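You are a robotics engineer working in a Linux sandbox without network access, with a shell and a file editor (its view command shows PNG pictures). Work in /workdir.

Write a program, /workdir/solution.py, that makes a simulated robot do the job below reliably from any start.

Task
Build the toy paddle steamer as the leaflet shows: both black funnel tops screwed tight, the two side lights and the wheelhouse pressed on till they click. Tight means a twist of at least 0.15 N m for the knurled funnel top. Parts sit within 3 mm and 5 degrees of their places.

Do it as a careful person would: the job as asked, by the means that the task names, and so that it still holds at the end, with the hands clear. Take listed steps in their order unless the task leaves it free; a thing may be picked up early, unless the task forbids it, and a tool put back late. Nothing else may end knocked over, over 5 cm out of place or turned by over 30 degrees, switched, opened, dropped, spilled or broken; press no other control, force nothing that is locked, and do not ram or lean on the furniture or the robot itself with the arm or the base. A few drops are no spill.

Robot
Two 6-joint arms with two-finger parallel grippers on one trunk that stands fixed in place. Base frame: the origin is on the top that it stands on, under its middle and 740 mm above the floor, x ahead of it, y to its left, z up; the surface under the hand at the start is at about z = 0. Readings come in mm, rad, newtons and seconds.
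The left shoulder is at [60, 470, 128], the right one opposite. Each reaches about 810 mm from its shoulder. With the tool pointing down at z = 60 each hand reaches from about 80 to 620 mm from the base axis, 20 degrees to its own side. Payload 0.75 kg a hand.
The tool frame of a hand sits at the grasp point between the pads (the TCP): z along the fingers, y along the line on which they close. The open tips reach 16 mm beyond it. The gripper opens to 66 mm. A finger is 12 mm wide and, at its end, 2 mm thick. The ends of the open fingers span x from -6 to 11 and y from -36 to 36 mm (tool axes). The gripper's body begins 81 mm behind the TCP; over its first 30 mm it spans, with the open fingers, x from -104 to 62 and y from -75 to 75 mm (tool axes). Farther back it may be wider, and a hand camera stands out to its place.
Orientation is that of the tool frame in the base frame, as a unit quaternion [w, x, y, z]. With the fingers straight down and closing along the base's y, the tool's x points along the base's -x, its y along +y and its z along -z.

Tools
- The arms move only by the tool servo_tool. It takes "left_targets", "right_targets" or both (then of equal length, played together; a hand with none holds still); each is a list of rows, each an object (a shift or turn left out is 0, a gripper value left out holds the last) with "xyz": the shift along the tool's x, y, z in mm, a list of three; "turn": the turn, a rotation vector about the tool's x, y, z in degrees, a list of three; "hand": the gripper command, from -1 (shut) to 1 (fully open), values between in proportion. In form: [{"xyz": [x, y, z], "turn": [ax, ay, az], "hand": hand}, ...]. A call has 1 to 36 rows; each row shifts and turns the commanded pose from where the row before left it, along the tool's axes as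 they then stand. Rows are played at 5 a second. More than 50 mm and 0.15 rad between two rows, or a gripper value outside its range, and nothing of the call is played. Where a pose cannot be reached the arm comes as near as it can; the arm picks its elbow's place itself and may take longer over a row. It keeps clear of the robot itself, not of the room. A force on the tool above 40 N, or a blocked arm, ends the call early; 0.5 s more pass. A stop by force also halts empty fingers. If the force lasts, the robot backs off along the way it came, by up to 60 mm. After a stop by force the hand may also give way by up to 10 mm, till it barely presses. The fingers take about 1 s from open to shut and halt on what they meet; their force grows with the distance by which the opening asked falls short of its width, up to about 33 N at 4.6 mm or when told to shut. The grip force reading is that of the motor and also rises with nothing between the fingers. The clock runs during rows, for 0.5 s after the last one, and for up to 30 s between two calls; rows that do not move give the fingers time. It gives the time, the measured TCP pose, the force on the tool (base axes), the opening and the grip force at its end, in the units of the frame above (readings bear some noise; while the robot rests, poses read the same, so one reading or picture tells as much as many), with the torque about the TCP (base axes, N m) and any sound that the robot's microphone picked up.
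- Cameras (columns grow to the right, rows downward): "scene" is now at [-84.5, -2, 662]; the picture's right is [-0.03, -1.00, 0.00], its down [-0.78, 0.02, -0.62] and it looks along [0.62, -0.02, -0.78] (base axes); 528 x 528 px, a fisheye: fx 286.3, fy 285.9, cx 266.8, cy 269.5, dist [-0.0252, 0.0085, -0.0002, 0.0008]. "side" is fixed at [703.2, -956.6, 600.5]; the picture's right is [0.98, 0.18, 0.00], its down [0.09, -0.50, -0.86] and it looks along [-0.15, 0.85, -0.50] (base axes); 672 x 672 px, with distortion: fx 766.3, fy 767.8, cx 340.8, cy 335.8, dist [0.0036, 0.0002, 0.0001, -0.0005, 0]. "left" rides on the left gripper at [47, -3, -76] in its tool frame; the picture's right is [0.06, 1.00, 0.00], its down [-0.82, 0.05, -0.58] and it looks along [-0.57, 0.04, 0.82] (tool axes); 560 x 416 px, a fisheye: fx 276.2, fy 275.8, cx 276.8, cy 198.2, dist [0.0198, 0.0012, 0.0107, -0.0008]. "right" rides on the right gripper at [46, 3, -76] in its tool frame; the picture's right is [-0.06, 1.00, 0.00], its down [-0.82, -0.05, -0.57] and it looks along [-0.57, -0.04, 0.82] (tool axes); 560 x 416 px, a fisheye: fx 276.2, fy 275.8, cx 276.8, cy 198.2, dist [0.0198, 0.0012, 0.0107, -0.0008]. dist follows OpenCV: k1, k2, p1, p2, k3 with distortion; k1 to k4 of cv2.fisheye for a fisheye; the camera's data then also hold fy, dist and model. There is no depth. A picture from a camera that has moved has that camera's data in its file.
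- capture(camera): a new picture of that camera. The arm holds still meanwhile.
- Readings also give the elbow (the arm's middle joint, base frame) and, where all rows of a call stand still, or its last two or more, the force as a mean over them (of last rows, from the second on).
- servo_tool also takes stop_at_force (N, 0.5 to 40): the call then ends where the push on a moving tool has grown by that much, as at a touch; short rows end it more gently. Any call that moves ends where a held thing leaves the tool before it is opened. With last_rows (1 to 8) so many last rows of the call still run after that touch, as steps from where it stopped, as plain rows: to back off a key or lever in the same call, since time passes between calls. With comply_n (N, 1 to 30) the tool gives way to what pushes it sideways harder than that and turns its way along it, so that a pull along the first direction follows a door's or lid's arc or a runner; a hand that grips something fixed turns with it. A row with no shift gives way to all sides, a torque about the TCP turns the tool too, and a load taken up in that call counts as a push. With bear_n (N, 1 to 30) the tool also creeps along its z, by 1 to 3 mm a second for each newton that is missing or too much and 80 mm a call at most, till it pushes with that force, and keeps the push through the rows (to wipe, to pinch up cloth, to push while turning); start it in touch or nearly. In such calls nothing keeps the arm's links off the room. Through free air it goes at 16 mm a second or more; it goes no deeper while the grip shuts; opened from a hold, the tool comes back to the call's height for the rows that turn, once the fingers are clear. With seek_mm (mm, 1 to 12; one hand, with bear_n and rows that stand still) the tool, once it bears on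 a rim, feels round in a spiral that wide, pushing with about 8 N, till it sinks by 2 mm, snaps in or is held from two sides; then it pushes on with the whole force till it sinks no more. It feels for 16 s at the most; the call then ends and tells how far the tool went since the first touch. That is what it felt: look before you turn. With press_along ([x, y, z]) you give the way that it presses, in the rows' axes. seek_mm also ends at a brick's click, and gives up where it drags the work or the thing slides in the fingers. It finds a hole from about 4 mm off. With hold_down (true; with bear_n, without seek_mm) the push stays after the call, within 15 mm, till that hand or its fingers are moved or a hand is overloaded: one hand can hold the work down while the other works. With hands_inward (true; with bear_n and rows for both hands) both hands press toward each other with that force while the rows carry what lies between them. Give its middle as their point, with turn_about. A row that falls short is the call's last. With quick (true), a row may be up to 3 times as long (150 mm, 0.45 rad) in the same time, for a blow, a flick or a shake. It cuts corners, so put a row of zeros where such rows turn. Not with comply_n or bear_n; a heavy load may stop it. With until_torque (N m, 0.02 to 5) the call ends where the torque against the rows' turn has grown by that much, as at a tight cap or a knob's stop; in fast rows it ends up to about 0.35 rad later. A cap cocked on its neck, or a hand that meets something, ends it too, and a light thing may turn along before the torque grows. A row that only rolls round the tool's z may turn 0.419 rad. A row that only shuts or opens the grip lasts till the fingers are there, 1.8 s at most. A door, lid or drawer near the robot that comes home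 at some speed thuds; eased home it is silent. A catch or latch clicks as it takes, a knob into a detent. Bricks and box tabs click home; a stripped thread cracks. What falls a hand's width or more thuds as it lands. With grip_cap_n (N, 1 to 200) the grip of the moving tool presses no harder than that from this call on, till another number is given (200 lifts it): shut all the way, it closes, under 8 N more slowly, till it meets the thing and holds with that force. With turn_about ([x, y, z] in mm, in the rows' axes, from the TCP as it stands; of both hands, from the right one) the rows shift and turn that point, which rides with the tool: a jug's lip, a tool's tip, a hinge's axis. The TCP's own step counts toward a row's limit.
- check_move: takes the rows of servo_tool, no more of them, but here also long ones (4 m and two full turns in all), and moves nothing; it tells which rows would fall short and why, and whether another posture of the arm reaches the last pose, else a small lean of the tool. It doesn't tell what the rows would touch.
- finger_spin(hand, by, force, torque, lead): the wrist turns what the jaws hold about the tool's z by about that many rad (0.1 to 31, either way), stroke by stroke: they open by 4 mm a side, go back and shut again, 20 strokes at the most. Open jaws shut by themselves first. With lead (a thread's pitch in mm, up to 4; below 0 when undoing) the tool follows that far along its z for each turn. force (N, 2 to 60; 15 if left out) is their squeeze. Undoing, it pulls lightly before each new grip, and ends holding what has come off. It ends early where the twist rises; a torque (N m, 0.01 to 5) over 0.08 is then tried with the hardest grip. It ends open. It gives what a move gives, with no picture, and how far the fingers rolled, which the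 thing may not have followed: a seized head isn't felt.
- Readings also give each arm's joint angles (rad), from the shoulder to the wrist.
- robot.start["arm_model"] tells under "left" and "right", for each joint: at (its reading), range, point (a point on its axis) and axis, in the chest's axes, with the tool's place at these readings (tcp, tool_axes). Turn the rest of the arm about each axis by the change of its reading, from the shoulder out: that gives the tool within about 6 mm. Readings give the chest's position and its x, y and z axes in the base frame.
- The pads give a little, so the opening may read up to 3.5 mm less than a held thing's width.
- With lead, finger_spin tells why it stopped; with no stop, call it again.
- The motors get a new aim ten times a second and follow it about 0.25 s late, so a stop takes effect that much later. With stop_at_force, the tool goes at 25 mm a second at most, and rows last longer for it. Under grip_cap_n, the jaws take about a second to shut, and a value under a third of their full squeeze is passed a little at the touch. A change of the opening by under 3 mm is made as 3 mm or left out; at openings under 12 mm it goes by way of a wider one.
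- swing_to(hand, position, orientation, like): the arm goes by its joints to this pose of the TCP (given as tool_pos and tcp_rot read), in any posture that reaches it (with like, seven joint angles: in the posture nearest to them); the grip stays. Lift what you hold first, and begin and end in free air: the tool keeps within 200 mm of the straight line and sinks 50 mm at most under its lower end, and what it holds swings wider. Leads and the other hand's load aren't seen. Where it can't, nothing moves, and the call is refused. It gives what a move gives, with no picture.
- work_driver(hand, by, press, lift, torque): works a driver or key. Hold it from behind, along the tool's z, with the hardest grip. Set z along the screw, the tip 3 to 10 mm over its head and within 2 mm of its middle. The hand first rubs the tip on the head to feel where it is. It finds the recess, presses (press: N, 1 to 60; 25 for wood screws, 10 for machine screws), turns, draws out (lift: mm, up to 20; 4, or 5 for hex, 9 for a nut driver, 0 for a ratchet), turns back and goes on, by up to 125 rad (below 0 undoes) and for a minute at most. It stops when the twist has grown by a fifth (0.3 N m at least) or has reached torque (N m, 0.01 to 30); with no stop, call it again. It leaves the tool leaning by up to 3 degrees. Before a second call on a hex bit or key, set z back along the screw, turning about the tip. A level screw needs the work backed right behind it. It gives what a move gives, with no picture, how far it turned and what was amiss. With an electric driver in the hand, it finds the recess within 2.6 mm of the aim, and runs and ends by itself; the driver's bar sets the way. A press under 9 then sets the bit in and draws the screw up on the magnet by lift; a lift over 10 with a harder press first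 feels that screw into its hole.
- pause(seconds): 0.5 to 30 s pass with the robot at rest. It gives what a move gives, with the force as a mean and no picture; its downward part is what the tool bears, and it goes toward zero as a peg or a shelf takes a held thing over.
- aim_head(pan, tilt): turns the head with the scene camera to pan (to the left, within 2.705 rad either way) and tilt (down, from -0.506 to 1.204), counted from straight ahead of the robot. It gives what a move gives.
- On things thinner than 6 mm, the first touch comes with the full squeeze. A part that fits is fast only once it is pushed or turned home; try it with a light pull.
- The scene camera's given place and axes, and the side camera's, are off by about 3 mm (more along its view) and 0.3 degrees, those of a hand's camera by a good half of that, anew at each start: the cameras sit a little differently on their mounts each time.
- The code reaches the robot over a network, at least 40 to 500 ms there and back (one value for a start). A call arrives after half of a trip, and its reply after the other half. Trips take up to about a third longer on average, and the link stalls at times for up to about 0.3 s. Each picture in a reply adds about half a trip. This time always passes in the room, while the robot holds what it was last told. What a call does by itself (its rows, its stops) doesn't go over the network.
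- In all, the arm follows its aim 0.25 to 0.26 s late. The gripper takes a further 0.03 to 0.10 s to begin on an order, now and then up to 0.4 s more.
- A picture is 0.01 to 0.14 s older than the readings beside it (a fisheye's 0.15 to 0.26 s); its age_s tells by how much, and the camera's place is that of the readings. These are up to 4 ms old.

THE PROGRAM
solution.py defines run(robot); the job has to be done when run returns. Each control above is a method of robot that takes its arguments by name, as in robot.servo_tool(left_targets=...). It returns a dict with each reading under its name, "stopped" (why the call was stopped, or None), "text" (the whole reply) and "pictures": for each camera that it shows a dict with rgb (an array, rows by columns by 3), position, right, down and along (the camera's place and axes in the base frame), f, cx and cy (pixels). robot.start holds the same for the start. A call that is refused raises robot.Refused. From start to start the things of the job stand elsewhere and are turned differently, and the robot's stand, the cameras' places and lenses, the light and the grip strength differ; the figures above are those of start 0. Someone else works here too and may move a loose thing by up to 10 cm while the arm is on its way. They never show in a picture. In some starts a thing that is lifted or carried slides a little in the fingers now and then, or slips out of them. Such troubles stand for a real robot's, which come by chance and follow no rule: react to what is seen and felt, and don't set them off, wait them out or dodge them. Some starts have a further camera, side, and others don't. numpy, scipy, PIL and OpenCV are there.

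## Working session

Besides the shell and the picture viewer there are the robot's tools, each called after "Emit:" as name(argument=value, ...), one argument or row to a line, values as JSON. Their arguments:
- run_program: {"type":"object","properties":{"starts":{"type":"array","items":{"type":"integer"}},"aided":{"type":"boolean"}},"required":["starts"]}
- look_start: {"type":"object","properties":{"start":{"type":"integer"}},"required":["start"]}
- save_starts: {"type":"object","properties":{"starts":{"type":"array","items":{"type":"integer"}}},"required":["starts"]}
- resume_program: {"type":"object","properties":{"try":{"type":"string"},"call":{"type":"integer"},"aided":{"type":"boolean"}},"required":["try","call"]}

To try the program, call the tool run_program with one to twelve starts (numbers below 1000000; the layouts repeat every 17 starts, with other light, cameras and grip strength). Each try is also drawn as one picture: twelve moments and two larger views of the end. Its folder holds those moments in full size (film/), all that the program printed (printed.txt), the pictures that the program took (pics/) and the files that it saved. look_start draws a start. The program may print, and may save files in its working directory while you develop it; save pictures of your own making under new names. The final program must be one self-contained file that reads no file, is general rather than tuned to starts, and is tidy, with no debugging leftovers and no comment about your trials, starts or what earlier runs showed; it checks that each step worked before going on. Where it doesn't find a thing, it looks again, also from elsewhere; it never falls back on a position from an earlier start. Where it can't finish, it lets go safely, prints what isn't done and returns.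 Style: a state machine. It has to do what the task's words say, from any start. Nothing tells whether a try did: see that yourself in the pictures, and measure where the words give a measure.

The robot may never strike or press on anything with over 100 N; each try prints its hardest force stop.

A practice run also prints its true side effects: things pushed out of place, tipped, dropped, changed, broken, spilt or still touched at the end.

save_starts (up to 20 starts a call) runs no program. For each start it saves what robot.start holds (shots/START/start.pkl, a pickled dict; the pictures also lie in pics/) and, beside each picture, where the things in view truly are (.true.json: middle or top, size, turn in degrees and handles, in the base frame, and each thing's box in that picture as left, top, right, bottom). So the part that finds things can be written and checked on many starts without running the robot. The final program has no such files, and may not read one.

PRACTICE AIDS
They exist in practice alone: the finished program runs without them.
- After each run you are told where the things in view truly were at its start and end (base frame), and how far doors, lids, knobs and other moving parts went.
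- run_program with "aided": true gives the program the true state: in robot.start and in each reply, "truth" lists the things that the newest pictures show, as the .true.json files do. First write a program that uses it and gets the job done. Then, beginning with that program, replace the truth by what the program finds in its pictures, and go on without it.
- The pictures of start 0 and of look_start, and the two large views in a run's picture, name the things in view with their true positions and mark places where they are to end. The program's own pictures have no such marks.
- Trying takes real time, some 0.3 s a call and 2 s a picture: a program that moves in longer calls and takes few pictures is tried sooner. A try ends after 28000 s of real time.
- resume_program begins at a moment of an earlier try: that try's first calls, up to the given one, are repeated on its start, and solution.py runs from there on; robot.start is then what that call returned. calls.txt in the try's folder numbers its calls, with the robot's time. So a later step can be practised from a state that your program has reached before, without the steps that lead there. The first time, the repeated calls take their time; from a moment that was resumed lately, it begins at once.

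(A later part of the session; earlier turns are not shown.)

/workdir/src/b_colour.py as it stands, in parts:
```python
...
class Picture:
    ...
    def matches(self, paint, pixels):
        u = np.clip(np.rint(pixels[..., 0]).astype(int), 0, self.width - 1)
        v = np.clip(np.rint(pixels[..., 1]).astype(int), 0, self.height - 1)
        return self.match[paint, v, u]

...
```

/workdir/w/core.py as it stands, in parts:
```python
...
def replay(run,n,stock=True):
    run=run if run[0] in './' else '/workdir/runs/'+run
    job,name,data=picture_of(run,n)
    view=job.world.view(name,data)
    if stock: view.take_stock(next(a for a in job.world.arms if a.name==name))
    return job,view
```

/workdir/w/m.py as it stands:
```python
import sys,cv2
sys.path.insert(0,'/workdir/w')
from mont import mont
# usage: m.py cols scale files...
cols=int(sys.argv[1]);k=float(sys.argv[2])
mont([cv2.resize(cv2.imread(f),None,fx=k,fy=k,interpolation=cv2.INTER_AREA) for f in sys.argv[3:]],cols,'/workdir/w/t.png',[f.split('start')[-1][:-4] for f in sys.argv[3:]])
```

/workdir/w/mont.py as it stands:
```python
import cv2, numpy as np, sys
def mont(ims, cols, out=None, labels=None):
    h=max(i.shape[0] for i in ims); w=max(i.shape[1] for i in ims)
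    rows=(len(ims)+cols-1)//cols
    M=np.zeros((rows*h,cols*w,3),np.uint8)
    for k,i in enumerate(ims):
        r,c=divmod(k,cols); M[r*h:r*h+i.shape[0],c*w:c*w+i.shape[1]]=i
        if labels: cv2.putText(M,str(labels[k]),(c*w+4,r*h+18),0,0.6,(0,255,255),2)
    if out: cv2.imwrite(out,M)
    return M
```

Emit:
run_program(
  starts=[3,6,10,11,14,15],
)

```text
start 3: the program ran to its end; ended at 855 s after 673 calls; force stops 0; side effects: ps deck is still touched; picture: runs/015_start3/film.png
truly, at the start (base frame, mm): steamer hull middle [528.0, -37.0, 68.0], turned -169.0 degrees; toy boiler middle [547.0, -259.0, 25.0], turned 88.0 degrees; paddle wheel middle [642.0, -265.0, 27.0], turned 88.0 degrees; steamer deck middle [368.0, -374.0, 24.0], turned -129.0 degrees; steamer cabin middle [637.0, -396.0, 21.0], turned 88.0 degrees; cabin roof middle [552.0, -438.0, 22.0], turned 100.0 degrees; steamer funnel middle [441.0, 250.0, 24.0], turned 58.0 degrees; steamer funnel middle [342.0, 197.0, 20.0], turned 151.0 degrees; life ring middle [642.0, 357.0, 9.0], turned 90.0 degrees; flag mast middle [458.0, 357.0, 54.0], turned 90.0 degrees; toy captain middle [566.0, 219.0, 23.0], turned -103.0 degrees; toy sailor middle [533.0, 362.0, 23.0], turned -101.0 degrees; knurled funnel top middle [498.0, 215.0, 12.0], turned 131.0 degrees; knurled funnel top middle [519.0, 295.0, 12.0], turned 90.0 degrees; red side light middle [642.0, 233.0, 16.0], turned 90.0 degrees; green side light middle [592.0, 175.0, 8.0], turned -138.0 degrees
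truly, at the end (base frame, mm): steamer hull middle [361.0, -2.0, 68.0], turned 90.0 degrees; toy boiler middle [361.0, -17.0, 41.0], turned 158.0 degrees; paddle wheel middle [364.0, -145.0, 29.0], turned 90.0 degrees; steamer deck middle [347.0, -470.0, 233.0], turned -179.0 degrees; steamer cabin middle [637.0, -396.0, 21.0], turned 88.0 degrees; cabin roof middle [552.0, -438.0, 22.0], turned 100.0 degrees; steamer funnel middle [441.0, 250.0, 24.0], turned 58.0 degrees; steamer funnel middle [342.0, 197.0, 20.0], turned 151.0 degrees; life ring middle [642.0, 357.0, 9.0], turned 90.0 degrees; flag mast middle [458.0, 357.0, 54.0], turned 90.0 degrees; toy captain middle [566.0, 220.0, 23.0], turned -103.0 degrees; toy sailor middle [533.0, 362.0, 23.0], turned -101.0 degrees; knurled funnel top middle [498.0, 215.0, 12.0], turned 131.0 degrees; knurled funnel top middle [519.0, 295.0, 12.0], turned 90.0 degrees; red side light middle [466.0, 460.0, 12.0], turned -6.0 degrees; green side light middle [350.0, 278.0, 12.0], turned -52.0 degrees
setback 175 take green light the thing is not where it was
setback 181 take green light the thing is not where it was
setback 187 take green light the thing is not where it was
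skip green light
setback 317 insert red light the part does not go in
setback 448 insert red light the part does not go in
setback 599 insert red light the part does not go in
setback 624 insert red light the boat is not where it was
skip red light
setback 656 insert deck the boat is not where it was
setback 666 insert deck the boat is not where it was
t 854 calls 673 pics 110 real 2803 left 12

start 6: the program ran to its end; ended at 466 s after 339 calls; force stops 0; side effects: ps deck is still touched; picture: runs/015_start6/film.png
truly, at the start (base frame, mm): steamer hull middle [492.0, -16.0, 68.0], turned 11.0 degrees; toy boiler middle [552.0, -280.0, 25.0], turned 86.0 degrees; paddle wheel middle [647.0, -288.0, 27.0], turned 86.0 degrees; steamer deck middle [444.0, -343.0, 27.0], turned -99.0 degrees; steamer cabin middle [638.0, -420.0, 21.0], turned 86.0 degrees; cabin roof middle [544.0, -403.0, 21.0], turned 86.0 degrees; steamer funnel middle [370.0, 184.0, 20.0], turned -175.0 degrees; steamer funnel middle [379.0, 254.0, 20.0], turned -125.0 degrees; life ring middle [595.0, 309.0, 9.0], turned -180.0 degrees; flag mast middle [458.0, 357.0, 54.0], turned 90.0 degrees; toy captain middle [500.0, 364.0, 23.0], turned -122.0 degrees; toy sailor middle [590.0, 210.0, 23.0], turned -167.0 degrees; knurled funnel top middle [519.0, 233.0, 12.0], turned 90.0 degrees; knurled funnel top middle [546.0, 174.0, 8.0], turned 29.0 degrees; red side light middle [587.0, 258.0, 12.0], turned -3.0 degrees; green side light middle [665.0, 236.0, 12.0], turned 86.0 degrees
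truly, at the end (base frame, mm): steamer hull middle [350.0, -15.0, 68.0], turned 84.0 degrees; toy boiler middle [349.0, -30.0, 41.0], turned 154.0 degrees; paddle wheel middle [336.0, -158.0, 29.0], turned 84.0 degrees; steamer deck middle [388.0, -480.0, 240.0], turned 0.0 degrees; steamer cabin middle [635.0, -411.0, 21.0], turned 88.0 degrees; cabin roof middle [543.0, -403.0, 21.0], turned 86.0 degrees; steamer funnel middle [370.0, 184.0, 20.0], turned -175.0 degrees; steamer funnel middle [379.0, 254.0, 20.0], turned -125.0 degrees; life ring middle [596.0, 309.0, 9.0], turned -180.0 degrees; flag mast middle [459.0, 357.0, 54.0], turned 90.0 degrees; toy captain middle [501.0, 364.0, 23.0], turned -122.0 degrees; toy sailor middle [591.0, 210.0, 23.0], turned -167.0 degrees; knurled funnel top middle [520.0, 233.0, 12.0], turned 90.0 degrees; knurled funnel top middle [546.0, 174.0, 8.0], turned 29.0 degrees; red side light middle [315.0, 31.0, 46.0], turned -110.0 degrees; green side light middle [478.0, 457.0, 12.0], turned 35.0 degrees
setback 110 insert paddle wheel the boat is not where it was
setback 172 take green light the thing is not where it was
setback 178 take green light the thing is not where it was
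setback 184 take green light the thing is not where it was
setback 190 take green light the thing is not where it was
skip green light
setback 275 insert deck the boat is not where it was
setback 285 insert deck the boat is not where it was
setback 322 insert deck the boat is not where it was
setback 332 insert deck the boat is not where it was
t 466 calls 339 pics 62 real 1264 left 12

start 10: the program ran to its end; ended at 776 s after 503 calls; force stops 0; side effects: ps roof is still touched; picture: runs/015_start10/film.png
truly, at the start (base frame, mm): steamer hull middle [526.0, -34.0, 68.0], turned 108.0 degrees; toy boiler middle [531.0, -280.0, 25.0], turned 90.0 degrees; paddle wheel middle [626.0, -282.0, 27.0], turned 90.0 degrees; steamer deck middle [368.0, -380.0, 26.0], turned -46.0 degrees; steamer cabin middle [625.0, -414.0, 21.0], turned 90.0 degrees; cabin roof middle [530.0, -403.0, 21.0], turned 90.0 degrees; steamer funnel middle [378.0, 168.0, 20.0], turned -16.0 degrees; steamer funnel middle [446.0, 315.0, 24.0], turned -40.0 degrees; life ring middle [610.0, 223.0, 9.0], turned 134.0 degrees; flag mast middle [458.0, 357.0, 54.0], turned 90.0 degrees; toy captain middle [547.0, 175.0, 19.0], turned -40.0 degrees; toy sailor middle [504.0, 336.0, 23.0], turned -6.0 degrees; knurled funnel top middle [519.0, 233.0, 12.0], turned 90.0 degrees; knurled funnel top middle [469.0, 250.0, 12.0], turned 62.0 degrees; red side light middle [544.0, 351.0, 12.0], turned 126.0 degrees; green side light middle [519.0, 279.0, 12.0], turned 114.0 degrees
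truly, at the end (base frame, mm): steamer hull middle [349.0, 6.0, 68.0], turned 90.0 degrees; toy boiler middle [348.0, -9.0, 41.0], turned 158.0 degrees; paddle wheel middle [347.0, -137.0, 29.0], turned 90.0 degrees; steamer deck middle [620.0, -665.0, 14.0], turned -45.0 degrees; steamer cabin middle [332.0, -300.0, 17.0], turned -90.0 degrees; cabin roof middle [362.0, -467.0, 227.0], turned 0.0 degrees; steamer funnel middle [378.0, 168.0, 20.0], turned -16.0 degrees; steamer funnel middle [446.0, 315.0, 24.0], turned -40.0 degrees; life ring middle [610.0, 223.0, 9.0], turned 134.0 degrees; flag mast middle [458.0, 357.0, 54.0], turned 90.0 degrees; toy captain middle [547.0, 175.0, 19.0], turned -40.0 degrees; toy sailor middle [504.0, 336.0, 23.0], turned -6.0 degrees; knurled funnel top middle [519.0, 233.0, 12.0], turned 90.0 degrees; knurled funnel top middle [469.0, 250.0, 12.0], turned 62.0 degrees; red side light middle [308.0, 49.0, 46.0], turned 19.0 degrees; green side light middle [389.0, 48.0, 46.0], turned 53.0 degrees
setback 334 insert deck the boat is not where it was
setback 344 insert deck the boat is not where it was
setback 376 insert deck the boat is not where it was
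setback 386 insert deck the boat is not where it was
skip deck
setback 416 insert cabin the boat is not where it was
setback 426 insert cabin the boat is not where it was
setback 457 insert cabin the boat is not where it was
setback 467 insert cabin the boat is not where it was
skip cabin
setback 496 insert roof the boat is not where it was
t 776 calls 503 pics 96 real 2229 left 10

start 11: the program ran to its end; ended at 216 s after 125 calls; force stops 0; side effects: ps hull is still touched; picture: runs/015_start11/film.png
truly, at the start (base frame, mm): steamer hull middle [567.0, -39.0, 68.0], turned -25.0 degrees; toy boiler middle [545.0, -231.0, 25.0], turned 87.0 degrees; paddle wheel middle [640.0, -239.0, 27.0], turned 87.0 degrees; steamer deck middle [444.0, -307.0, 26.0], turned -91.0 degrees; steamer cabin middle [616.0, -375.0, 21.0], turned 73.0 degrees; cabin roof middle [538.0, -354.0, 21.0], turned 87.0 degrees; steamer funnel middle [439.0, 363.0, 24.0], turned 146.0 degrees; steamer funnel middle [380.0, 269.0, 20.0], turned 89.0 degrees; life ring middle [499.0, 398.0, 9.0], turned -76.0 degrees; flag mast middle [458.0, 407.0, 54.0], turned 90.0 degrees; toy captain middle [461.0, 295.0, 23.0], turned -113.0 degrees; toy sailor middle [610.0, 355.0, 23.0], turned 100.0 degrees; knurled funnel top middle [536.0, 226.0, 8.0], turned -57.0 degrees; knurled funnel top middle [511.0, 291.0, 12.0], turned 28.0 degrees; red side light middle [659.0, 289.0, 12.0], turned -14.0 degrees; green side light middle [629.0, 230.0, 8.0], turned 178.0 degrees
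truly, at the end (base frame, mm): steamer hull middle [307.0, -59.0, 68.0], turned 79.0 degrees; toy boiler middle [395.0, -82.0, 21.0], turned 104.0 degrees; paddle wheel middle [640.0, -239.0, 27.0], turned 87.0 degrees; steamer deck middle [444.0, -307.0, 26.0], turned -91.0 degrees; steamer cabin middle [616.0, -375.0, 21.0], turned 73.0 degrees; cabin roof middle [538.0, -354.0, 21.0], turned 87.0 degrees; steamer funnel middle [439.0, 363.0, 24.0], turned 146.0 degrees; steamer funnel middle [380.0, 269.0, 20.0], turned 89.0 degrees; life ring middle [499.0, 398.0, 9.0], turned -76.0 degrees; flag mast middle [458.0, 407.0, 54.0], turned 90.0 degrees; toy captain middle [461.0, 295.0, 23.0], turned -113.0 degrees; toy sailor middle [610.0, 355.0, 23.0], turned 100.0 degrees; knurled funnel top middle [536.0, 226.0, 8.0], turned -57.0 degrees; knurled funnel top middle [511.0, 291.0, 12.0], turned 28.0 degrees; red side light middle [659.0, 289.0, 12.0], turned -14.0 degrees; green side light middle [629.0, 230.0, 8.0], turned 178.0 degrees
setback 93 insert boiler the boat is not where it was
setback 99 insert boiler the boat is not where it was
setback 110 set_down boiler row 1 steps farther than a row can; nothing moved
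setback 111 recover boiler row 1 steps farther than a row can; nothing moved
setback 112 recover boiler row 1 steps farther than a row can; nothing moved
setback 113 recover boiler row 1 steps farther than a row can; nothing moved
setback 114 recover boiler row 1 steps farther than a row can; nothing moved
setback 115 recover boiler row 1 steps farther than a row can; nothing moved
setback 116 recover boiler row 1 steps farther than a row can; nothing moved
setback 117 recover boiler row 1 steps farther than a row can; nothing moved
t 216 calls 117 pics 24 real 599 left 16

start 14: the program ran to its end; ended at 937 s after 614 calls; force stops 0; side effects: ps cabin is still touched; picture: runs/015_start14/film.png
truly, at the start (base frame, mm): steamer hull middle [503.0, -79.0, 68.0], turned -145.0 degrees; toy boiler middle [537.0, -270.0, 25.0], turned 90.0 degrees; paddle wheel middle [632.0, -272.0, 27.0], turned 90.0 degrees; steamer deck middle [360.0, -345.0, 25.0], turned 171.0 degrees; steamer cabin middle [632.0, -404.0, 21.0], turned 90.0 degrees; cabin roof middle [537.0, -393.0, 21.0], turned 90.0 degrees; steamer funnel middle [432.0, 167.0, 20.0], turned 156.0 degrees; steamer funnel middle [373.0, 207.0, 20.0], turned 176.0 degrees; life ring middle [589.0, 307.0, 9.0], turned -96.0 degrees; flag mast middle [458.0, 357.0, 54.0], turned 90.0 degrees; toy captain middle [598.0, 242.0, 23.0], turned -150.0 degrees; toy sailor middle [505.0, 230.0, 23.0], turned -115.0 degrees; knurled funnel top middle [535.0, 177.0, 8.0], turned 3.0 degrees; knurled funnel top middle [489.0, 290.0, 12.0], turned 157.0 degrees; red side light middle [661.0, 217.0, 12.0], turned 6.0 degrees; green side light middle [661.0, 295.0, 12.0], turned 132.0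 degrees
truly, at the end (base frame, mm): steamer hull middle [360.0, -38.0, 68.0], turned 107.0 degrees; toy boiler middle [364.0, -53.0, 41.0], turned 162.0 degrees; paddle wheel middle [404.0, -174.0, 29.0], turned 107.0 degrees; steamer deck middle [554.0, -663.0, 14.0], turned 90.0 degrees; steamer cabin middle [366.0, -466.0, 220.0], turned 4.0 degrees; cabin roof middle [537.0, -393.0, 21.0], turned 90.0 degrees; steamer funnel middle [432.0, 167.0, 20.0], turned 156.0 degrees; steamer funnel middle [373.0, 207.0, 20.0], turned 176.0 degrees; life ring middle [589.0, 308.0, 9.0], turned -95.0 degrees; flag mast middle [458.0, 357.0, 54.0], turned 90.0 degrees; toy captain middle [598.0, 243.0, 23.0], turned -150.0 degrees; toy sailor middle [505.0, 230.0, 23.0], turned -115.0 degrees; knurled funnel top middle [535.0, 177.0, 8.0], turned 3.0 degrees; knurled funnel top middle [489.0, 290.0, 12.0], turned 158.0 degrees; red side light middle [334.0, 161.0, 12.0], turned -20.0 degrees; green side light middle [385.0, 14.0, 46.0], turned 57.0 degrees
setback 212 take green light the thing is not where it was
skip green light
setback 454 insert red light the part does not go in
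skip red light
setback 488 insert deck the boat is not where it was
setback 498 insert deck the boat is not where it was
setback 528 insert deck the boat is not where it was
setback 538 insert deck the boat is not where it was
skip deck
setback 567 insert cabin the boat is not where it was
setback 577 insert cabin the boat is not where it was
setback 607 insert cabin the boat is not where it was
t 937 calls 614 pics 113 real 2772 left 11

start 15: the program ran to its end; ended at 1017 s after 673 calls; force stops 0; side effects: ps deck is still touched; picture: runs/015_start15/film.png
truly, at the start (base frame, mm): steamer hull middle [499.0, 14.0, 68.0], turned -132.0 degrees; toy boiler middle [543.0, -215.0, 25.0], turned 88.0 degrees; paddle wheel middle [638.0, -221.0, 27.0], turned 88.0 degrees; steamer deck middle [408.0, -323.0, 28.0], turned -66.0 degrees; steamer cabin middle [634.0, -352.0, 21.0], turned 88.0 degrees; cabin roof middle [539.0, -338.0, 21.0], turned 88.0 degrees; steamer funnel middle [403.0, 259.0, 20.0], turned -133.0 degrees; steamer funnel middle [458.0, 345.0, 24.0], turned 90.0 degrees; life ring middle [592.0, 394.0, 9.0], turned 83.0 degrees; flag mast middle [458.0, 407.0, 54.0], turned 90.0 degrees; toy captain middle [517.0, 230.0, 19.0], turned -79.0 degrees; toy sailor middle [608.0, 337.0, 23.0], turned 21.0 degrees; knurled funnel top middle [523.0, 294.0, 12.0], turned 0.0 degrees; knurled funnel top middle [519.0, 345.0, 12.0], turned 90.0 degrees; red side light middle [570.0, 259.0, 12.0], turned -176.0 degrees; green side light middle [653.0, 312.0, 12.0], turned -105.0 degrees
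truly, at the end (base frame, mm): steamer hull middle [343.0, 5.0, 68.0], turned 94.0 degrees; toy boiler middle [344.0, -11.0, 41.0], turned 100.0 degrees; paddle wheel middle [353.0, -137.0, 29.0], turned 94.0 degrees; steamer deck middle [378.0, -470.0, 231.0], turned 3.0 degrees; steamer cabin middle [634.0, -352.0, 21.0], turned 88.0 degrees; cabin roof middle [539.0, -338.0, 21.0], turned 88.0 degrees; steamer funnel middle [403.0, 259.0, 20.0], turned -133.0 degrees; steamer funnel middle [458.0, 345.0, 24.0], turned 90.0 degrees; life ring middle [592.0, 394.0, 9.0], turned 83.0 degrees; flag mast middle [458.0, 407.0, 54.0], turned 90.0 degrees; toy captain middle [518.0, 231.0, 19.0], turned -79.0 degrees; toy sailor middle [608.0, 337.0, 23.0], turned 21.0 degrees; knurled funnel top middle [523.0, 294.0, 12.0], turned 0.0 degrees; knurled funnel top middle [520.0, 345.0, 12.0], turned 90.0 degrees; red side light middle [467.0, 513.0, 12.0], turned -142.0 degrees; green side light middle [366.0, 218.0, 12.0], turned 79.0 degrees
setback 69 take boiler the thing is not where it was
setback 235 insert boiler the part does not go in
setback 386 take green light the thing is not where it was
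setback 392 take green light the thing is not where it was
setback 398 take green light the thing is not where it was
skip green light
setback 569 insert red light the part does not go in
setback 625 insert red light the boat is not where it was
setback 635 insert red light the boat is not where it was
skip red light
setback 666 insert deck the boat is not where it was
t 1016 calls 673 pics 116 real 2897 left 12
```

```bash
cd /workdir/runs; grep -n "TAKE green" -A12 015_start6/dev.txt | cut -c1-210 | sed -n 1,75p
```

```text
156:[149 194] TAKE green light try 1
157-[150 203]     travel l 5 at [641. 244.  54.] q [-41  73 113  18  81 -45] off [ 0.4  1.7 -9.9] bias [ 0  2 -4  3  0 -4]
158-[152 204]   look v027 left sailor:0.57 liferin:0.68 greenli:0.68 smalltr:0.53
159-[153 205]     slide l by [ 13.   -1.8 -12.5] off [1.4 0.8 0.3] ang 3 F [-15.    6.2   1.3]
160-[154 206]     settled 1.5 in 1 off [1.5 0.6 0.3] ang 5
161-[155 208]     slide l by [  7.3  -1.2 -16. ] off [-0.5 -0.3 -1. ] ang 6 F [-14.6   5.4   1.4]
162-[155 208]     settled 0.9 in 0 off [-0.5 -0.3 -1. ] ang 6
163-[156 208]     fingers 0.0 -> 15.0
164-[157 210]     slide l by [-0. -0. 25.] off [ 1.   0.8 -0.3] ang 5 F [ 0.1 -0.5 -5.6]
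165-[157 210] SET_DOWN green light try 1
166-[158 215]     travel l 21 at [480. 463.  47.] q [ 12  76 116 -32 184 -39] off [ 3.2 -0.3  2.7] bias [0 0 2 0 1 3]
167-[160 216]   look v028 left mast:0.73 captain:0.76 greenli:0.39! smalltr:0.25!
168-[161 217]     slide l by [ -3.5   0.8 -21.4] off [ 1.   0.2 -0.1] ang 7 F [1.3 0.  3.3]
--
180:[169 227] TAKE green light try 2
181-[170 230]     travel l 7 at [476. 459.  71.] q [ -1  30 170  -6 112  78] off [ 0.4 -0.6  2.8] bias [ 1 -2  4 -1  1  4]
182-[172 231]   look v031 left captain:0.82 greenli:0.42! sailor:0.71 liferin:0.78 redligh:0.95 smalltr:0.60
183-[172 231] SETBACK the thing is not where it was
184-[172 231] RECOVER green light try 2
185-[172 231] CHOOSE green light try 2
186-[172 231]   course None cost now 2.2 0.0s
187-[172 231] INSPECT green light try 3
188-[173 233]     travel l 6 at [453. 498. 135.] q [ 23  11 178 -37 117 142] off [-0.4  0.9 -1.4] bias [ 2 -1  3 -4  3  6]
189-[175 234]   look v032 left mast:0.78 captain:0.85 wheelho:0.71 greenli:0.71 afttop:0.94 sailor:0.70 liferin:0.76 cabin:0.45! foretop:0.91 roof:0.73 smalltr:0.64 bigtray:0.62
190-[175 234]   plan green light left cost 0.9 lean 0 griptilt 0 w 16.0 at [475. 459.  23.] stop None 0.3s
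191:[175 234] TAKE green light try 3
192-[176 237]     travel l 6 at [475. 459.  72.] q [ -1  30 170  -6 113  80] off [ 0.2 -0.6  3.9] bias [ 1  0  4 -2  0  2]
193-[178 238]   look v033 left captain:0.80 greenli:0.41! afttop:0.94 sailor:0.64 liferin:0.78 redligh:0.94 smalltr:0.63
194-[178 238] SETBACK the thing is not where it was
195-[178 238] RECOVER green light try 3
196-[178 238] CHOOSE green light try 3
197-[178 238]   course None cost now 2.2 0.0s
198-[178 238] INSPECT green light try 4
199-[179 243]     travel l 18 at [426. 425. 132.] q [ -32   -7  205   44   93 -124] off [-0.5  0.7  3.2] bias [ 1  3  4 -1 -1  1]
200-[181 244]   look v034 left mast:0.67 captain:0.83 liferin:0.59 greenli:0.71 smalltr:0.87
201-[181 244]   FLIPPED green light
202-[181 244]   plan green light left cost 2.3 lean 1 griptilt 0 w 16.0 at [476. 460.  23.] stop None 0.3s
203:[181 244] TAKE green light try 4
204-[182 248]     travel l 15 at [472. 458.  65.] q [ -2  31 171  -4 112  32] off [-3.6 -1.2 -2.7] bias [ 2  3  1 -2 -1  4]
205-[184 249]   look v035 left greenli:0.40! liferin:0.73 smalltr:0.52
206-[184 249] SETBACK the thing is not where it was
207-[184 249] RECOVER green light try 4
208-[184 249] CHOOSE green light try 4
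209-[184 249]   course None cost now 2.2 0.0s
210-[184 249] INSPECT green light try 5
211-[185 252]     travel l 10 at [372. 462. 151.] q [ -1 -46 241  -7  56   4] off [-0.4 -1.6  0.8] bias [ 4  3  2 -2 -3  4]
212-[187 253]   look v036 left mast:0.73 captain:0.83 wheelho:0.76 afttop:0.95 sailor:0.69 greenli:0.83 foretop:0.89 smalltr:0.37
213-[187 253]   plan green light left cost 2.9 lean 1 griptilt 0 w 16.0 at [473. 464.  23.] stop None 0.3s
214:[187 253] TAKE green light try 5
215-[188 258]     travel l 15 at [475. 462.  68.] q [  -1   30  171   -4  111 -148] off [ 1.8 -1.8  0.8] bias [ 5  3  4 -1 -3  1]
216-[190 259]   look v037 left greenli:0.38! smalltr:0.73
217-[190 259] SETBACK the thing is not where it was
218-[190 259] RECOVER green light try 5
219-[190 259] CHOOSE green light try 5
220-[190 259] SKIP green light
221-[190 259]   course None cost now 2.2 0.0s
222-[190 259] INSPECT red light try 1
223-[191 263]     travel l 15 at [525. 247. 126.] q [ -57   39  144   37  105 -106] off [-2.2  3.8 -3.8] bias [ 3  3  0  0 -3  3]
224-[193 264]   look v038 left mast:0.81 foretop:0.79 afttop:0.95 captain:0.80 sailor:0.70 liferin:0.82 redligh:0.72 greenli:0.72 smalltr:0.33
225-[193 264]   plan red light left cost 8.0 lean 29 griptilt 60 w 16.0 at [584. 265.  25.] stop (array([530., 520.,   0.]), array([0., 0., 1.])) 6.8s
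226-[193 264] TAKE red light try 1
```

```bash
cd /workdir/w; R=../runs/015_start6; python m.py 2 0.6 $R/v028.jpg $R/v029.jpg $R/v031.jpg $R/v032.jpg $R/v034.jpg $R/v035.jpg; sed -n 168,180p $R/dev.txt | cut -c1-200
```

```text
[161 217]     slide l by [ -3.5   0.8 -21.4] off [ 1.   0.2 -0.1] ang 7 F [1.3 0.  3.3]
[161 217]     settled 1.5 in 0 off [ 1.   0.2 -0.1] ang 7
[162 218]     slide l by [-1.  -0.2 -6.4] off [0.6 0.7 0.1] ang 4 F [ 2.9 -0.2  4.3] touch
[163 219]     fingers 24.5 -> 24.8
[164 221]     slide l by [25.  14.6 34.4] off [-0.6  0.5 -1.2] ang 4 F [-14.8  -2.7  -0.2]
[166 222]   look v029 left captain:0.78 greenli:0.36! smalltr:0.57
[166 222] CHOOSE green light try 1
[166 222]   course None cost now 2.2 0.0s
[166 222] INSPECT green light try 2
[167 226]     travel l 13 at [470. 458. 142.] q [ -1  21 159  -6 134   2] off [ 0.4 -1.7 -1.4] bias [ 1 -4  5 -1 -1  2]
[169 227]   look v030 left mast:0.73 captain:0.78 afttop:0.95 wheelho:0.64 greenli:0.80 smalltr:0.42
[169 227]   plan green light left cost 0.9 lean 0 griptilt 0 w 16.0 at [475. 459.  23.] stop None 0.3s
[169 227] TAKE green light try 2
```

View /workdir/w/t.png

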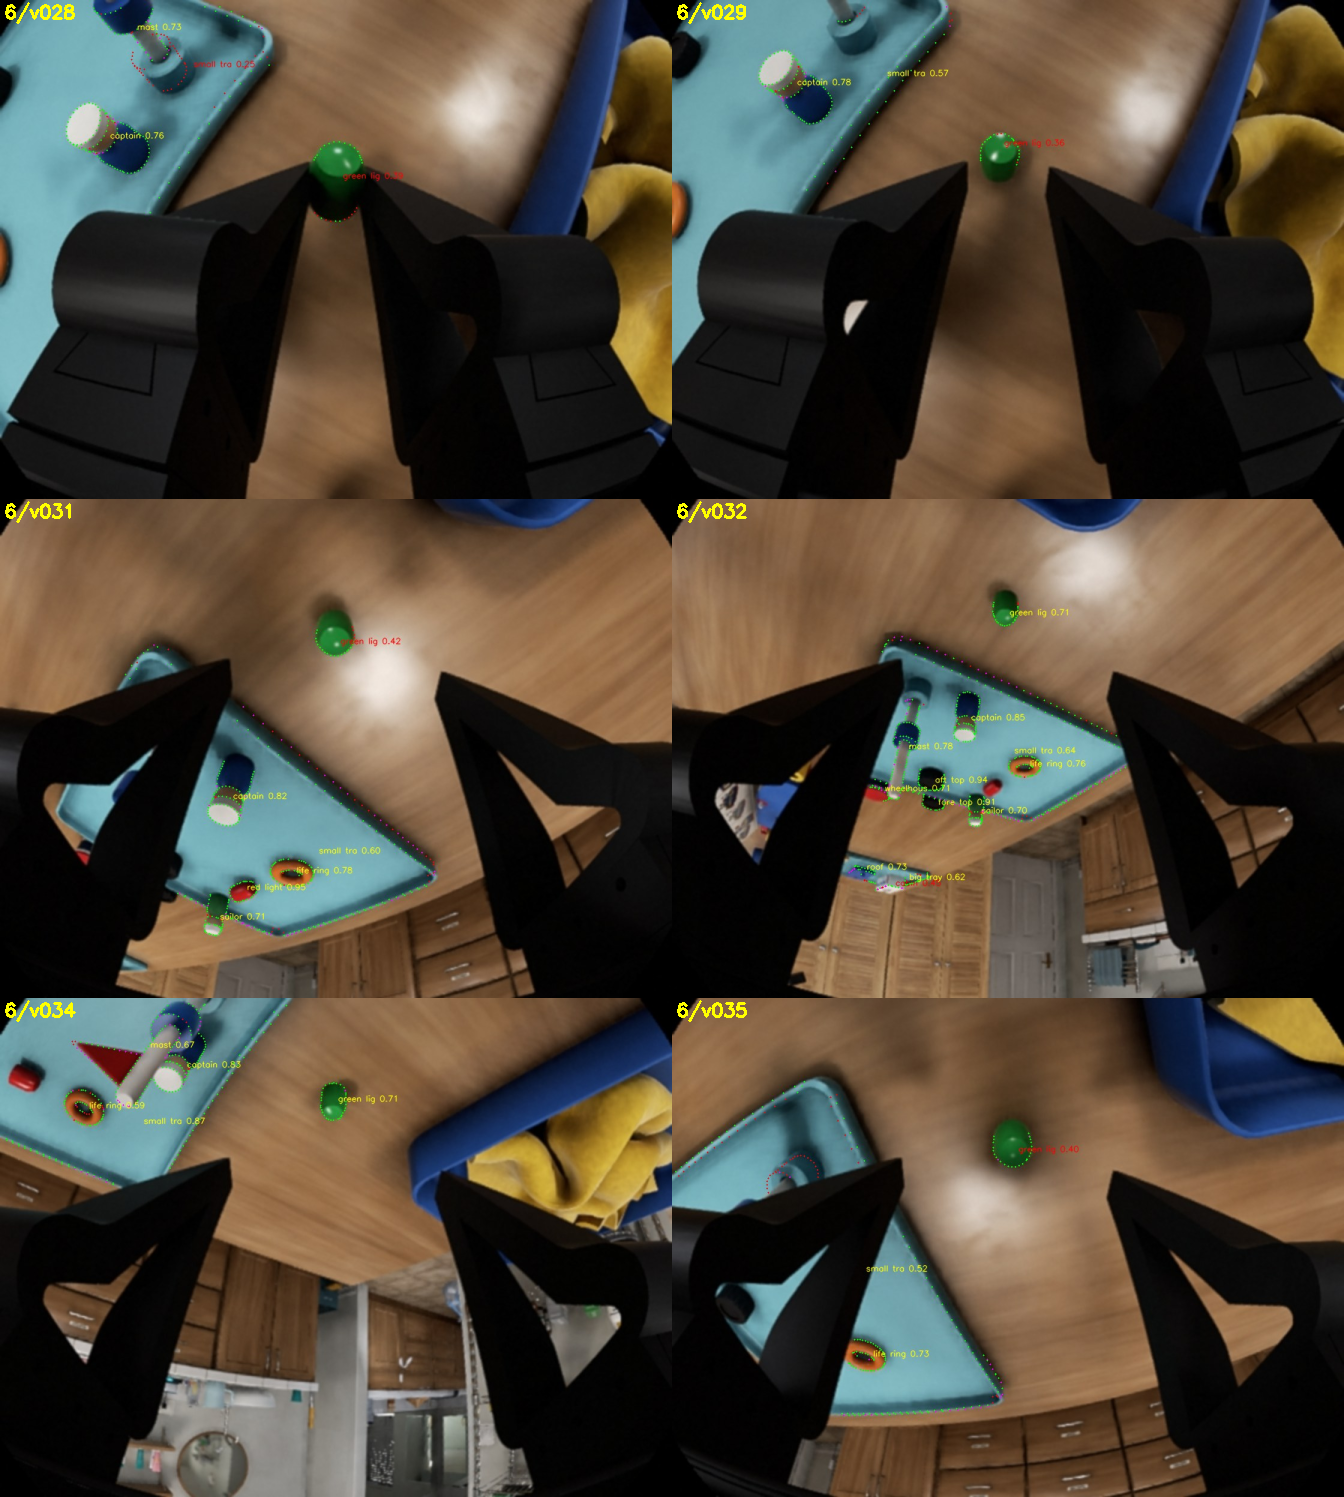

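```bash
cd /workdir/w; export OPENBLAS_NUM_THREADS=1; cat > t21.py <<'E'
from core import *
import sys
job,v=replay(sys.argv[1],int(sys.argv[2]))
th=job.world.things[sys.argv[3]];f=v.fits[th];o=f.outline
print(f.score,f.count,len(o))
P=v.picture
for k in range(0,len(o),max(1,len(o)//14)):
    s=1 if o.own[0][k] else -1
    row=[]
    for d in (-4,-2,2,4):
        p=o.pixels[k]+s*d*o.across[k]
        c=P.rgb[int(round(p[1])),int(round(p[0]))];h=cv2.cvtColor(c[None,None],cv2.COLOR_RGB2HSV)[0,0]
        pt=o.paint[(0 if s*d<0 else 1),k]
        row.append('%3.0f %.2f %.2f m%.1f'%(*h,P.matches(pt,p)))
    print(o.paint[:,k],'%.2f %5.2f'%(f.sure[k],f.misfit[k]),' | '.join(row))
E
python t21.py 015_start6 31 'green light'; cd ../runs; grep -n "INSERT deck" -A8 015_start6/dev.txt | cut -c1-200 | head -24; grep -n "INSERT boiler" -A12 015_start11/dev.txt | cut -c1-200 | head -50
```

```text
0.41628387100261255 23.0 23
[9 3] 0.00  0.00 108 0.70 0.24 m0.6 | 102 0.68 0.24 m0.1 |  36 0.27 0.58 m0.8 |  29 0.26 0.62 m0.9
[3 9] 0.32  0.05 126 0.76 0.37 m1.0 | 121 0.66 0.37 m1.0 |  44 0.41 0.37 m0.2 |  30 0.44 0.41 m1.0
[9 3] 0.00 -0.00 116 0.76 0.25 m1.0 |  98 0.67 0.25 m0.0 |  33 0.25 0.61 m0.8 |  29 0.25 0.63 m0.8
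[3 9] 0.84 -0.18 127 0.76 0.39 m1.0 | 118 0.63 0.36 m1.0 |  34 0.41 0.41 m1.0 |  29 0.44 0.43 m1.0
[3 9] 0.00  0.00 118 0.69 0.31 m1.0 |  95 0.64 0.26 m0.0 |  31 0.23 0.61 m0.7 |  28 0.22 0.65 m0.6
[3 9] 0.67  0.03 130 0.70 0.49 m1.0 | 119 0.66 0.37 m1.0 |  37 0.40 0.42 m0.8 |  29 0.42 0.44 m1.0
[3 9] 0.00 -0.00 122 0.67 0.38 m1.0 |  98 0.63 0.28 m0.0 |  32 0.24 0.59 m0.8 |  29 0.22 0.64 m0.6
[3 9] 0.33  0.19 130 0.69 0.52 m1.0 | 116 0.62 0.41 m1.0 |  46 0.38 0.43 m0.1 |  30 0.41 0.46 m1.0
[3 9] 0.58  0.01 129 0.72 0.47 m1.0 | 111 0.63 0.38 m0.9 |  36 0.25 0.57 m0.7 |  30 0.23 0.62 m0.7
[3 9] 0.34  0.23 131 0.73 0.53 m1.0 | 121 0.61 0.46 m1.0 |  43 0.37 0.46 m0.2 |  28 0.39 0.48 m1.0
[3 9] 0.64  0.02 129 0.72 0.46 m1.0 | 120 0.61 0.43 m1.0 |  36 0.24 0.62 m0.7 |  30 0.22 0.66 m0.6
[3 9] 0.34  0.42 131 0.74 0.53 m1.0 | 128 0.69 0.51 m1.0 |  33 0.37 0.49 m1.0 |  28 0.38 0.50 m1.0
[3 9] 0.38 -0.17 130 0.75 0.47 m1.0 | 122 0.64 0.45 m1.0 |  48 0.24 0.61 m0.0 |  28 0.20 0.69 m0.4
[3 9] 0.35 -0.06 132 0.76 0.52 m1.0 | 125 0.67 0.50 m1.0 |  43 0.35 0.50 m0.2 |  28 0.37 0.52 m1.0
[9 3] 0.45  0.25 131 0.75 0.48 m1.0 | 128 0.70 0.45 m1.0 |  35 0.21 0.68 m0.5 |  29 0.20 0.71 m0.4
[9 3] 0.38  0.14 131 0.76 0.48 m1.0 | 128 0.70 0.46 m1.0 |  38 0.21 0.67 m0.4 |  29 0.19 0.72 m0.4
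[3 9] 0.68 -0.24 132 0.76 0.50 m1.0 | 130 0.73 0.49 m1.0 |  37 0.34 0.55 m0.7 |  29 0.36 0.56 m1.0
[3 9] 0.55 -0.18 131 0.76 0.49 m1.0 | 127 0.69 0.46 m1.0 |  39 0.32 0.57 m0.6 |  29 0.33 0.59 m1.0
[3 9] 0.56  0.16 130 0.74 0.48 m1.0 | 129 0.73 0.47 m1.0 |  35 0.22 0.66 m0.6 |  27 0.21 0.69 m0.5
[3 9] 0.39 -0.15 131 0.74 0.49 m1.0 | 126 0.68 0.46 m1.0 |  42 0.21 0.66 m0.2 |  28 0.20 0.71 m0.4
[3 9] 0.92  0.19 131 0.76 0.48 m1.0 | 127 0.69 0.45 m1.0 |  34 0.28 0.63 m1.0 |  30 0.30 0.63 m1.0
[3 9] 0.41  0.03 131 0.75 0.48 m1.0 | 129 0.72 0.46 m1.0 |  39 0.25 0.64 m0.4 |  29 0.26 0.67 m0.9
[3 9] 0.59  0.26 131 0.75 0.48 m1.0 | 128 0.68 0.46 m1.0 |  34 0.22 0.67 m0.6 |  28 0.23 0.70 m0.7
320:[272 370] INSERT deck try 1
321-[273 377]     travel r 34 at [343. -35. 193.] q [ 99  55  88  -1 166 -46] off [ -4.9 -12.6  19.7] bias [  15   48 -119  -37  118    0]
322-[275 378]   look v051 right deck:0.61 mast:0.76 wheelho:0.47! foretop:0.71 afttop:0.97 captain:0.47!
323-[275 378] SETBACK the boat is not where it was
324-[275 378] RECOVER deck try 1
325-[276 380]     slide r by [-0. -0. 25.] off [ -3.2 -11.4  -6.8] ang 37 F [-0.1 -1.8 -4.4]
326-[278 381]   look v052 right deck:0.62 mast:0.70 foretop:0.71 afttop:0.94 smalltr:0.69
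327-[279 385]     travel r 15 at [ 359. -476.  240.] q [ -5 -20 175   3 161  -5] off [-4.  -9.5  2.1] bias [  28   71 -169  -32  129    4]
328:[282 387] INSERT deck try 2
329-[283 391]     travel r 17 at [338. -21. 183.] q [101  60  83   1 167 -46] off [-10.4   1.4   9.4] bias [  20   84 -182  -27  136   -6]
330-[285 392]   look v053 right deck:0.58 mast:0.57 wheelho:0.53 afttop:0.97 captain:0.55 smalltr:0.64
331-[285 392] SETBACK the boat is not where it was
332-[285 392] RECOVER deck try 2
333-[286 394]     slide r by [-0. -0. 25.] off [ -7.3  -2.2 -10. ] ang 22 F [ 0.8 -0.5 -5.4]
334-[288 395]   look v054 right deck:0.58 mast:0.63 wheelho:0.59 afttop:0.97 captain:0.57 smalltr:0.70
335-[289 400]     travel r 17 at [ 369. -477.  247.] q [ -6 -16 169   4 163  -6] off [ 6.2 -9.9  9.7] bias [  29   89 -206  -29  143    5]
336-[292 402] SET_DOWN deck try 3
--
363:[318 431] INSERT deck try 4
364-[320 441]     travel r 43 at [344.  -8. 193.] q [ 99  53  92   6 151 -47] off [-5.   1.2 19.4] bias [  25   64 -204  -44  147    9]
365-[322 442]   look v059 right deck:0.58 mast:0.84 wheelho:0.46! afttop:0.97 captain:0.55 smalltr:0.64
366-[322 442] SETBACK the boat is not where it was
367-[322 442] RECOVER deck try 4
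368-[323 444]     slide r by [-0. -0. 25.] off [-5.4 -3.2  7.8] ang 36 F [ 0.1 -1.2 -6.9]
68:[76 149] INSERT boiler try 1
69-[77 157]     travel r 27 at [376.  66. 100.] q [ 99  83  76  16 128 -52] off [ 4.  -0.9  7.9] bias [ 4 -1  2 -2 -2  3]
70-[79 158]   look v018 right hull:0.62 boiler:0.57 mast:0.42 aftfunn:0.61 smalltr:0.32
71-[80 160]     slide r by [ -3.8   1.4 -15.2] off [ -9.5 -11.2   0.7] ang 16 F [-2.3 -3.9  3.6]
72-[81 161]     slide r by [ 9.5 11.2 -0.7] off [-12.  -18.1 -22.1] ang 39 F [ 3.5  7.8 -1.1]
73-[81 161]     settled 1.5 in 2 off [-12.6 -19.  -22. ] ang 39
74-[82 162]     slide r by [12.  18.1 18.9] off [ -5.5 -12.9  -1.8] ang 13 F [1.9 4.3 1.4]
75-[83 163]     slide r by [ 5.5 12.9  1.8] off [ -5.5 -13.7  -4.2] ang 10 F [5.9 6.9 0.8]
76-[84 164]     slide r by [ 5.5 13.7  4.2] off [ -6.9 -15.1  -3.9] ang 9 F [6.8 9.1 1.9]
77-[84 164]     settled 1.5 in 3 off [ -6.8 -15.   -3.9] ang 9
78-[86 165]   look v019 right hull:0.51 boiler:0.56 mast:0.41
79-[87 166]     slide r by [1.4 3.4 6.7] off [-3.6 -4.1 -6.3] ang 15 F [ 1.2  2.4 -0.8]
80-[88 167]     slide r by [3.6 4.1 6.3] off [-4.7 -6.1 -6.1] ang 11 F [ 9.7 17.9  1.2]
--
92:[96 178] INSERT boiler try 2
93-[97 183]     travel r 13 at [382.  73. 130.] q [ 98  88  57  19 141 -64] off [32.6 59.8 35.2] bias [    1   582 -1200     5   605    37]
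94-[99 184]   look v022 right hull:0.61 boiler:0.49 forefun:0.69 aftfunn:0.64 foretop:0.88 smalltr:0.17!
95-[99 184] SETBACK the boat is not where it was
96-[99 184] RECOVER boiler try 2
97-[100 186]     slide r by [-0. -0. 25.] off [-37.6 -66.9 -31. ] ang 65 F [ 8.  12.7  0.5]
98-[102 187]   look v023 right hull:0.29 boiler:0.49 forefun:0.67
99-[102 187] SET_DOWN boiler try 3
100-[103 194]     travel r 20 at [449. -17.  73.] q [ 84  68 113   6 100 -11] off [-19.6 -14.5   2.3] bias [    0   836 -1712     2   855    92]
101-[105 195]   hunt hull False [340.2  14.7   1.5]
102-[105 195]   look v024 right hull:0.02! boiler:0.52 foretop:0.79 wheelho:0.73 sailor:0.45 smalltr:0.43
103-[106 200]     slide r by [ 19.4  15.4 -22.3] off [-16.6 -18.4  -5.7] ang 69 F [ 9.1 12.1 -0.4]
104-[107 201]     slide r by [16.6 18.4  5.7] off [-27.6 -32.1  -5.5] ang 42 F [10.1  9.   0.6]
```

```bash
cd /workdir/runs; sed -n 300,321p 015_start6/dev.txt | cut -c1-200; grep -h "travel r" 015_start6/dev.txt | cut -c1-170 | head -16; grep -c '!!' 015_*/dev.txt; grep -h '!!' 015_*/dev.txt | cut -c1-250 | head -20
```

```text
[258 348]   FLIPPED wheelhouse
[258 348]   look v048 left hull:0.63 deck:0.65 paddlew:0.56 boiler:0.85 cabin:0.69 roof:0.71 wheelho:0.51 foretop:0.82 redligh:0.62 bigtray:0.65
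[258 348]   seated True [-0.2 -0.1  0.5] 0.0
[258 348] CHOOSE deck try 0
[258 348]   course None cost now 2.3 0.0s
[258 348] INSPECT deck try 1
[259 353]     travel l 13 at [356. 478. 241.] q [  0 -19 174   0 159   1] off [1.7 1.  3.6] bias [-1 -4  0 -1  1 -2]
[260 354]     travel r 5 at [ 428. -347.  233.] q [ 28   9 144   5 162  -5] off [-18.5  -8.7  -3.2] bias [  19   46 -119  -26  112  -11]
[262 355]   look v049 right deck:0.80 hull:0.51 roof:0.70 cabin:0.62 paddlew:0.55 boiler:0.65 bigtray:0.59
[262 355]   plan deck right cost 3.0 lean 1 griptilt 0 w 58.4 at [ 451. -303.   31.] stop None 0.8s
[262 355] TAKE deck try 1
[263 360]     travel r 17 at [ 455. -298.   77.] q [ 38  31 167   5 115 206] off [4.3 6.2 1.1] bias [  19   43 -112  -32  111   -3]
[265 362]   look v050 right deck:0.76 roof:0.64 bigtray:0.60
[266 363]     slide r by [ -4.   -5.8 -27.3] off [ 4.3  6.  -1.6] ang 22 F [1.5 0.5 3.3]
[267 364]     slide r by [-4.3 -6.   1.6] off [ 1.5  2.5 -3.3] ang 3 F [10.5  3.5 -3.1]
[268 365]     settled 1.5 in 2 off [ 0.6  0.2 -2.9] ang 9
[269 366]     slide r by [ -0.6  -0.1 -15.1] off [ 3.1  3.7 -0.2] ang 8 F [1.1 1.4 3.8]
[270 367]     settled 0.9 in 1 off [-0.4  0.4 -1.4] ang 18
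[271 368]     fingers 0.0 -> 57.1
[272 370]     slide r by [-0. -0. 25.] off [-3.3 -1.5 -2.8] ang 8 F [-0.6  0.6 -6. ]
[272 370] INSERT deck try 1
[273 377]     travel r 34 at [343. -35. 193.] q [ 99  55  88  -1 166 -46] off [ -4.9 -12.6  19.7] bias [  15   48 -119  -37  118    0]
[3 10]     travel r 17 at [ 359. -471.  247.] q [  1 -22 174  -1 159   0] off [-0.7 -1.   9. ] bias [-2  6  3  4 -1  0]
[8 15]     travel r 6 at [ 549. -365.  204.] q [ 21  54  86   0 175   0] off [-2.3  0.2 -3.6] bias [-2  8 -4  3  2  0]
[11 20]     travel r 7 at [ 563. -247.  192.] q [ 53  49 106 -36 134  95] off [ 0.7  1.6 -6.9] bias [-1  4 -2  0  2  1]
[14 25]     travel r 8 at [ 479. -412.  274.] q [  6   3 142  16 143 -50] off [ 2.4 -0.9 -0.1] bias [-2  1  2  3  0 -2]
[17 30]     travel r 5 at [ 414. -271.  285.] q [ 52   7 130  -3 163  37] off [-1.  -0.9  0.7] bias [-1  2  2  1 -1  2]
[20 36]     travel r 5 at [ 364. -469.  238.] q [  0 -19 175   0 158   0] off [ 2.1 -0.8 -0.8] bias [0 0 3 1 0 1]
[31 58]     travel r 14 at [484. -21. 148.] q [ 86  61 102 -20 103  47] off [-0.1 -0.6  3.3] bias [ 1  1  3 -2 -1  2]
[39 73]     travel r 34 at [352.  -1. 121.] q [  86   48  132   51  106 -115] off [ 5.9 -1.2  0.3] bias [  3 -10   4  -1  -4  -3]
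[47 86]     travel r 14 at [ 489. -304.  137.] q [ 34   9 185   6  73  -3] off [ -6.2  -3.9 -12.5] bias [ 11  25 -57 -32  61  17]
[50 89]     travel r 5 at [ 549. -284.   85.] q [ 34  61 114   3 138   9] off [-7.7 -8.2 -7.8] bias [ 15  38 -89 -35  83  12]
[59 104]     travel r 30 at [352. -17. 105.] q [100  65 101  -1 145 -45] off [ 4.4  4.8 16.5] bias [  14   57 -130  -32  114  -10]
[93 136]     travel r 17 at [ 592. -312.  161.] q [ 26  50 111   6 125  -6] off [-12.7 -13.7 -11. ] bias [  13   63 -133  -24  112  -10]
[96 139]     travel r 5 at [ 634. -296.   66.] q [ 20  78  93  27 122  19] off [-9.7  0.  -7.8] bias [  15   70 -153  -33  120    5]
[108 155]     travel r 22 at [ 358. -124.   95.] q [ 86  19 182  -1  79 102] off [23.3 30.1 18.9] bias [  13   71 -175  -42  137   15]
[114 161]     travel r 4 at [ 344. -138.   79.] q [ 86  16 192   0  73  99] off [ 8.3 16.5  3.1] bias [   4   41 -111  -20  113  -13]
[146 190]     travel r 10 at [ 337. -477.  224.] q [ -7 -26 186   4 158  -7] off [-26.9  -9.1 -13.5] bias [ 13  27 -90 -18 105 -18]
015_start10/dev.txt:2
015_start11/dev.txt:0
015_start14/dev.txt:1
015_start15/dev.txt:1
015_start3/dev.txt:0
015_start6/dev.txt:2
[225 361]    !! servo_tool None ['heard: snap']
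[311 476]    !! servo_tool None ['heard: snap']
[273 454]    !! servo_tool None ['heard: snap']
[3 8]    !! servo_tool None ['right hand out of reach, approached as far as the arm can: row 6 (row 6: joint 5 at its end (1 is at the shoulder); short by 12.0 mm and 0.0 rad)']
[43 79]    !! servo_tool None ["right hand out of reach, approached as far as the arm can: row 1 (row 1: the arm can't take that pose from this posture; short by 0.0 mm and 0.052 rad)"]
[247 338]    !! servo_tool None ['heard: snap']
```

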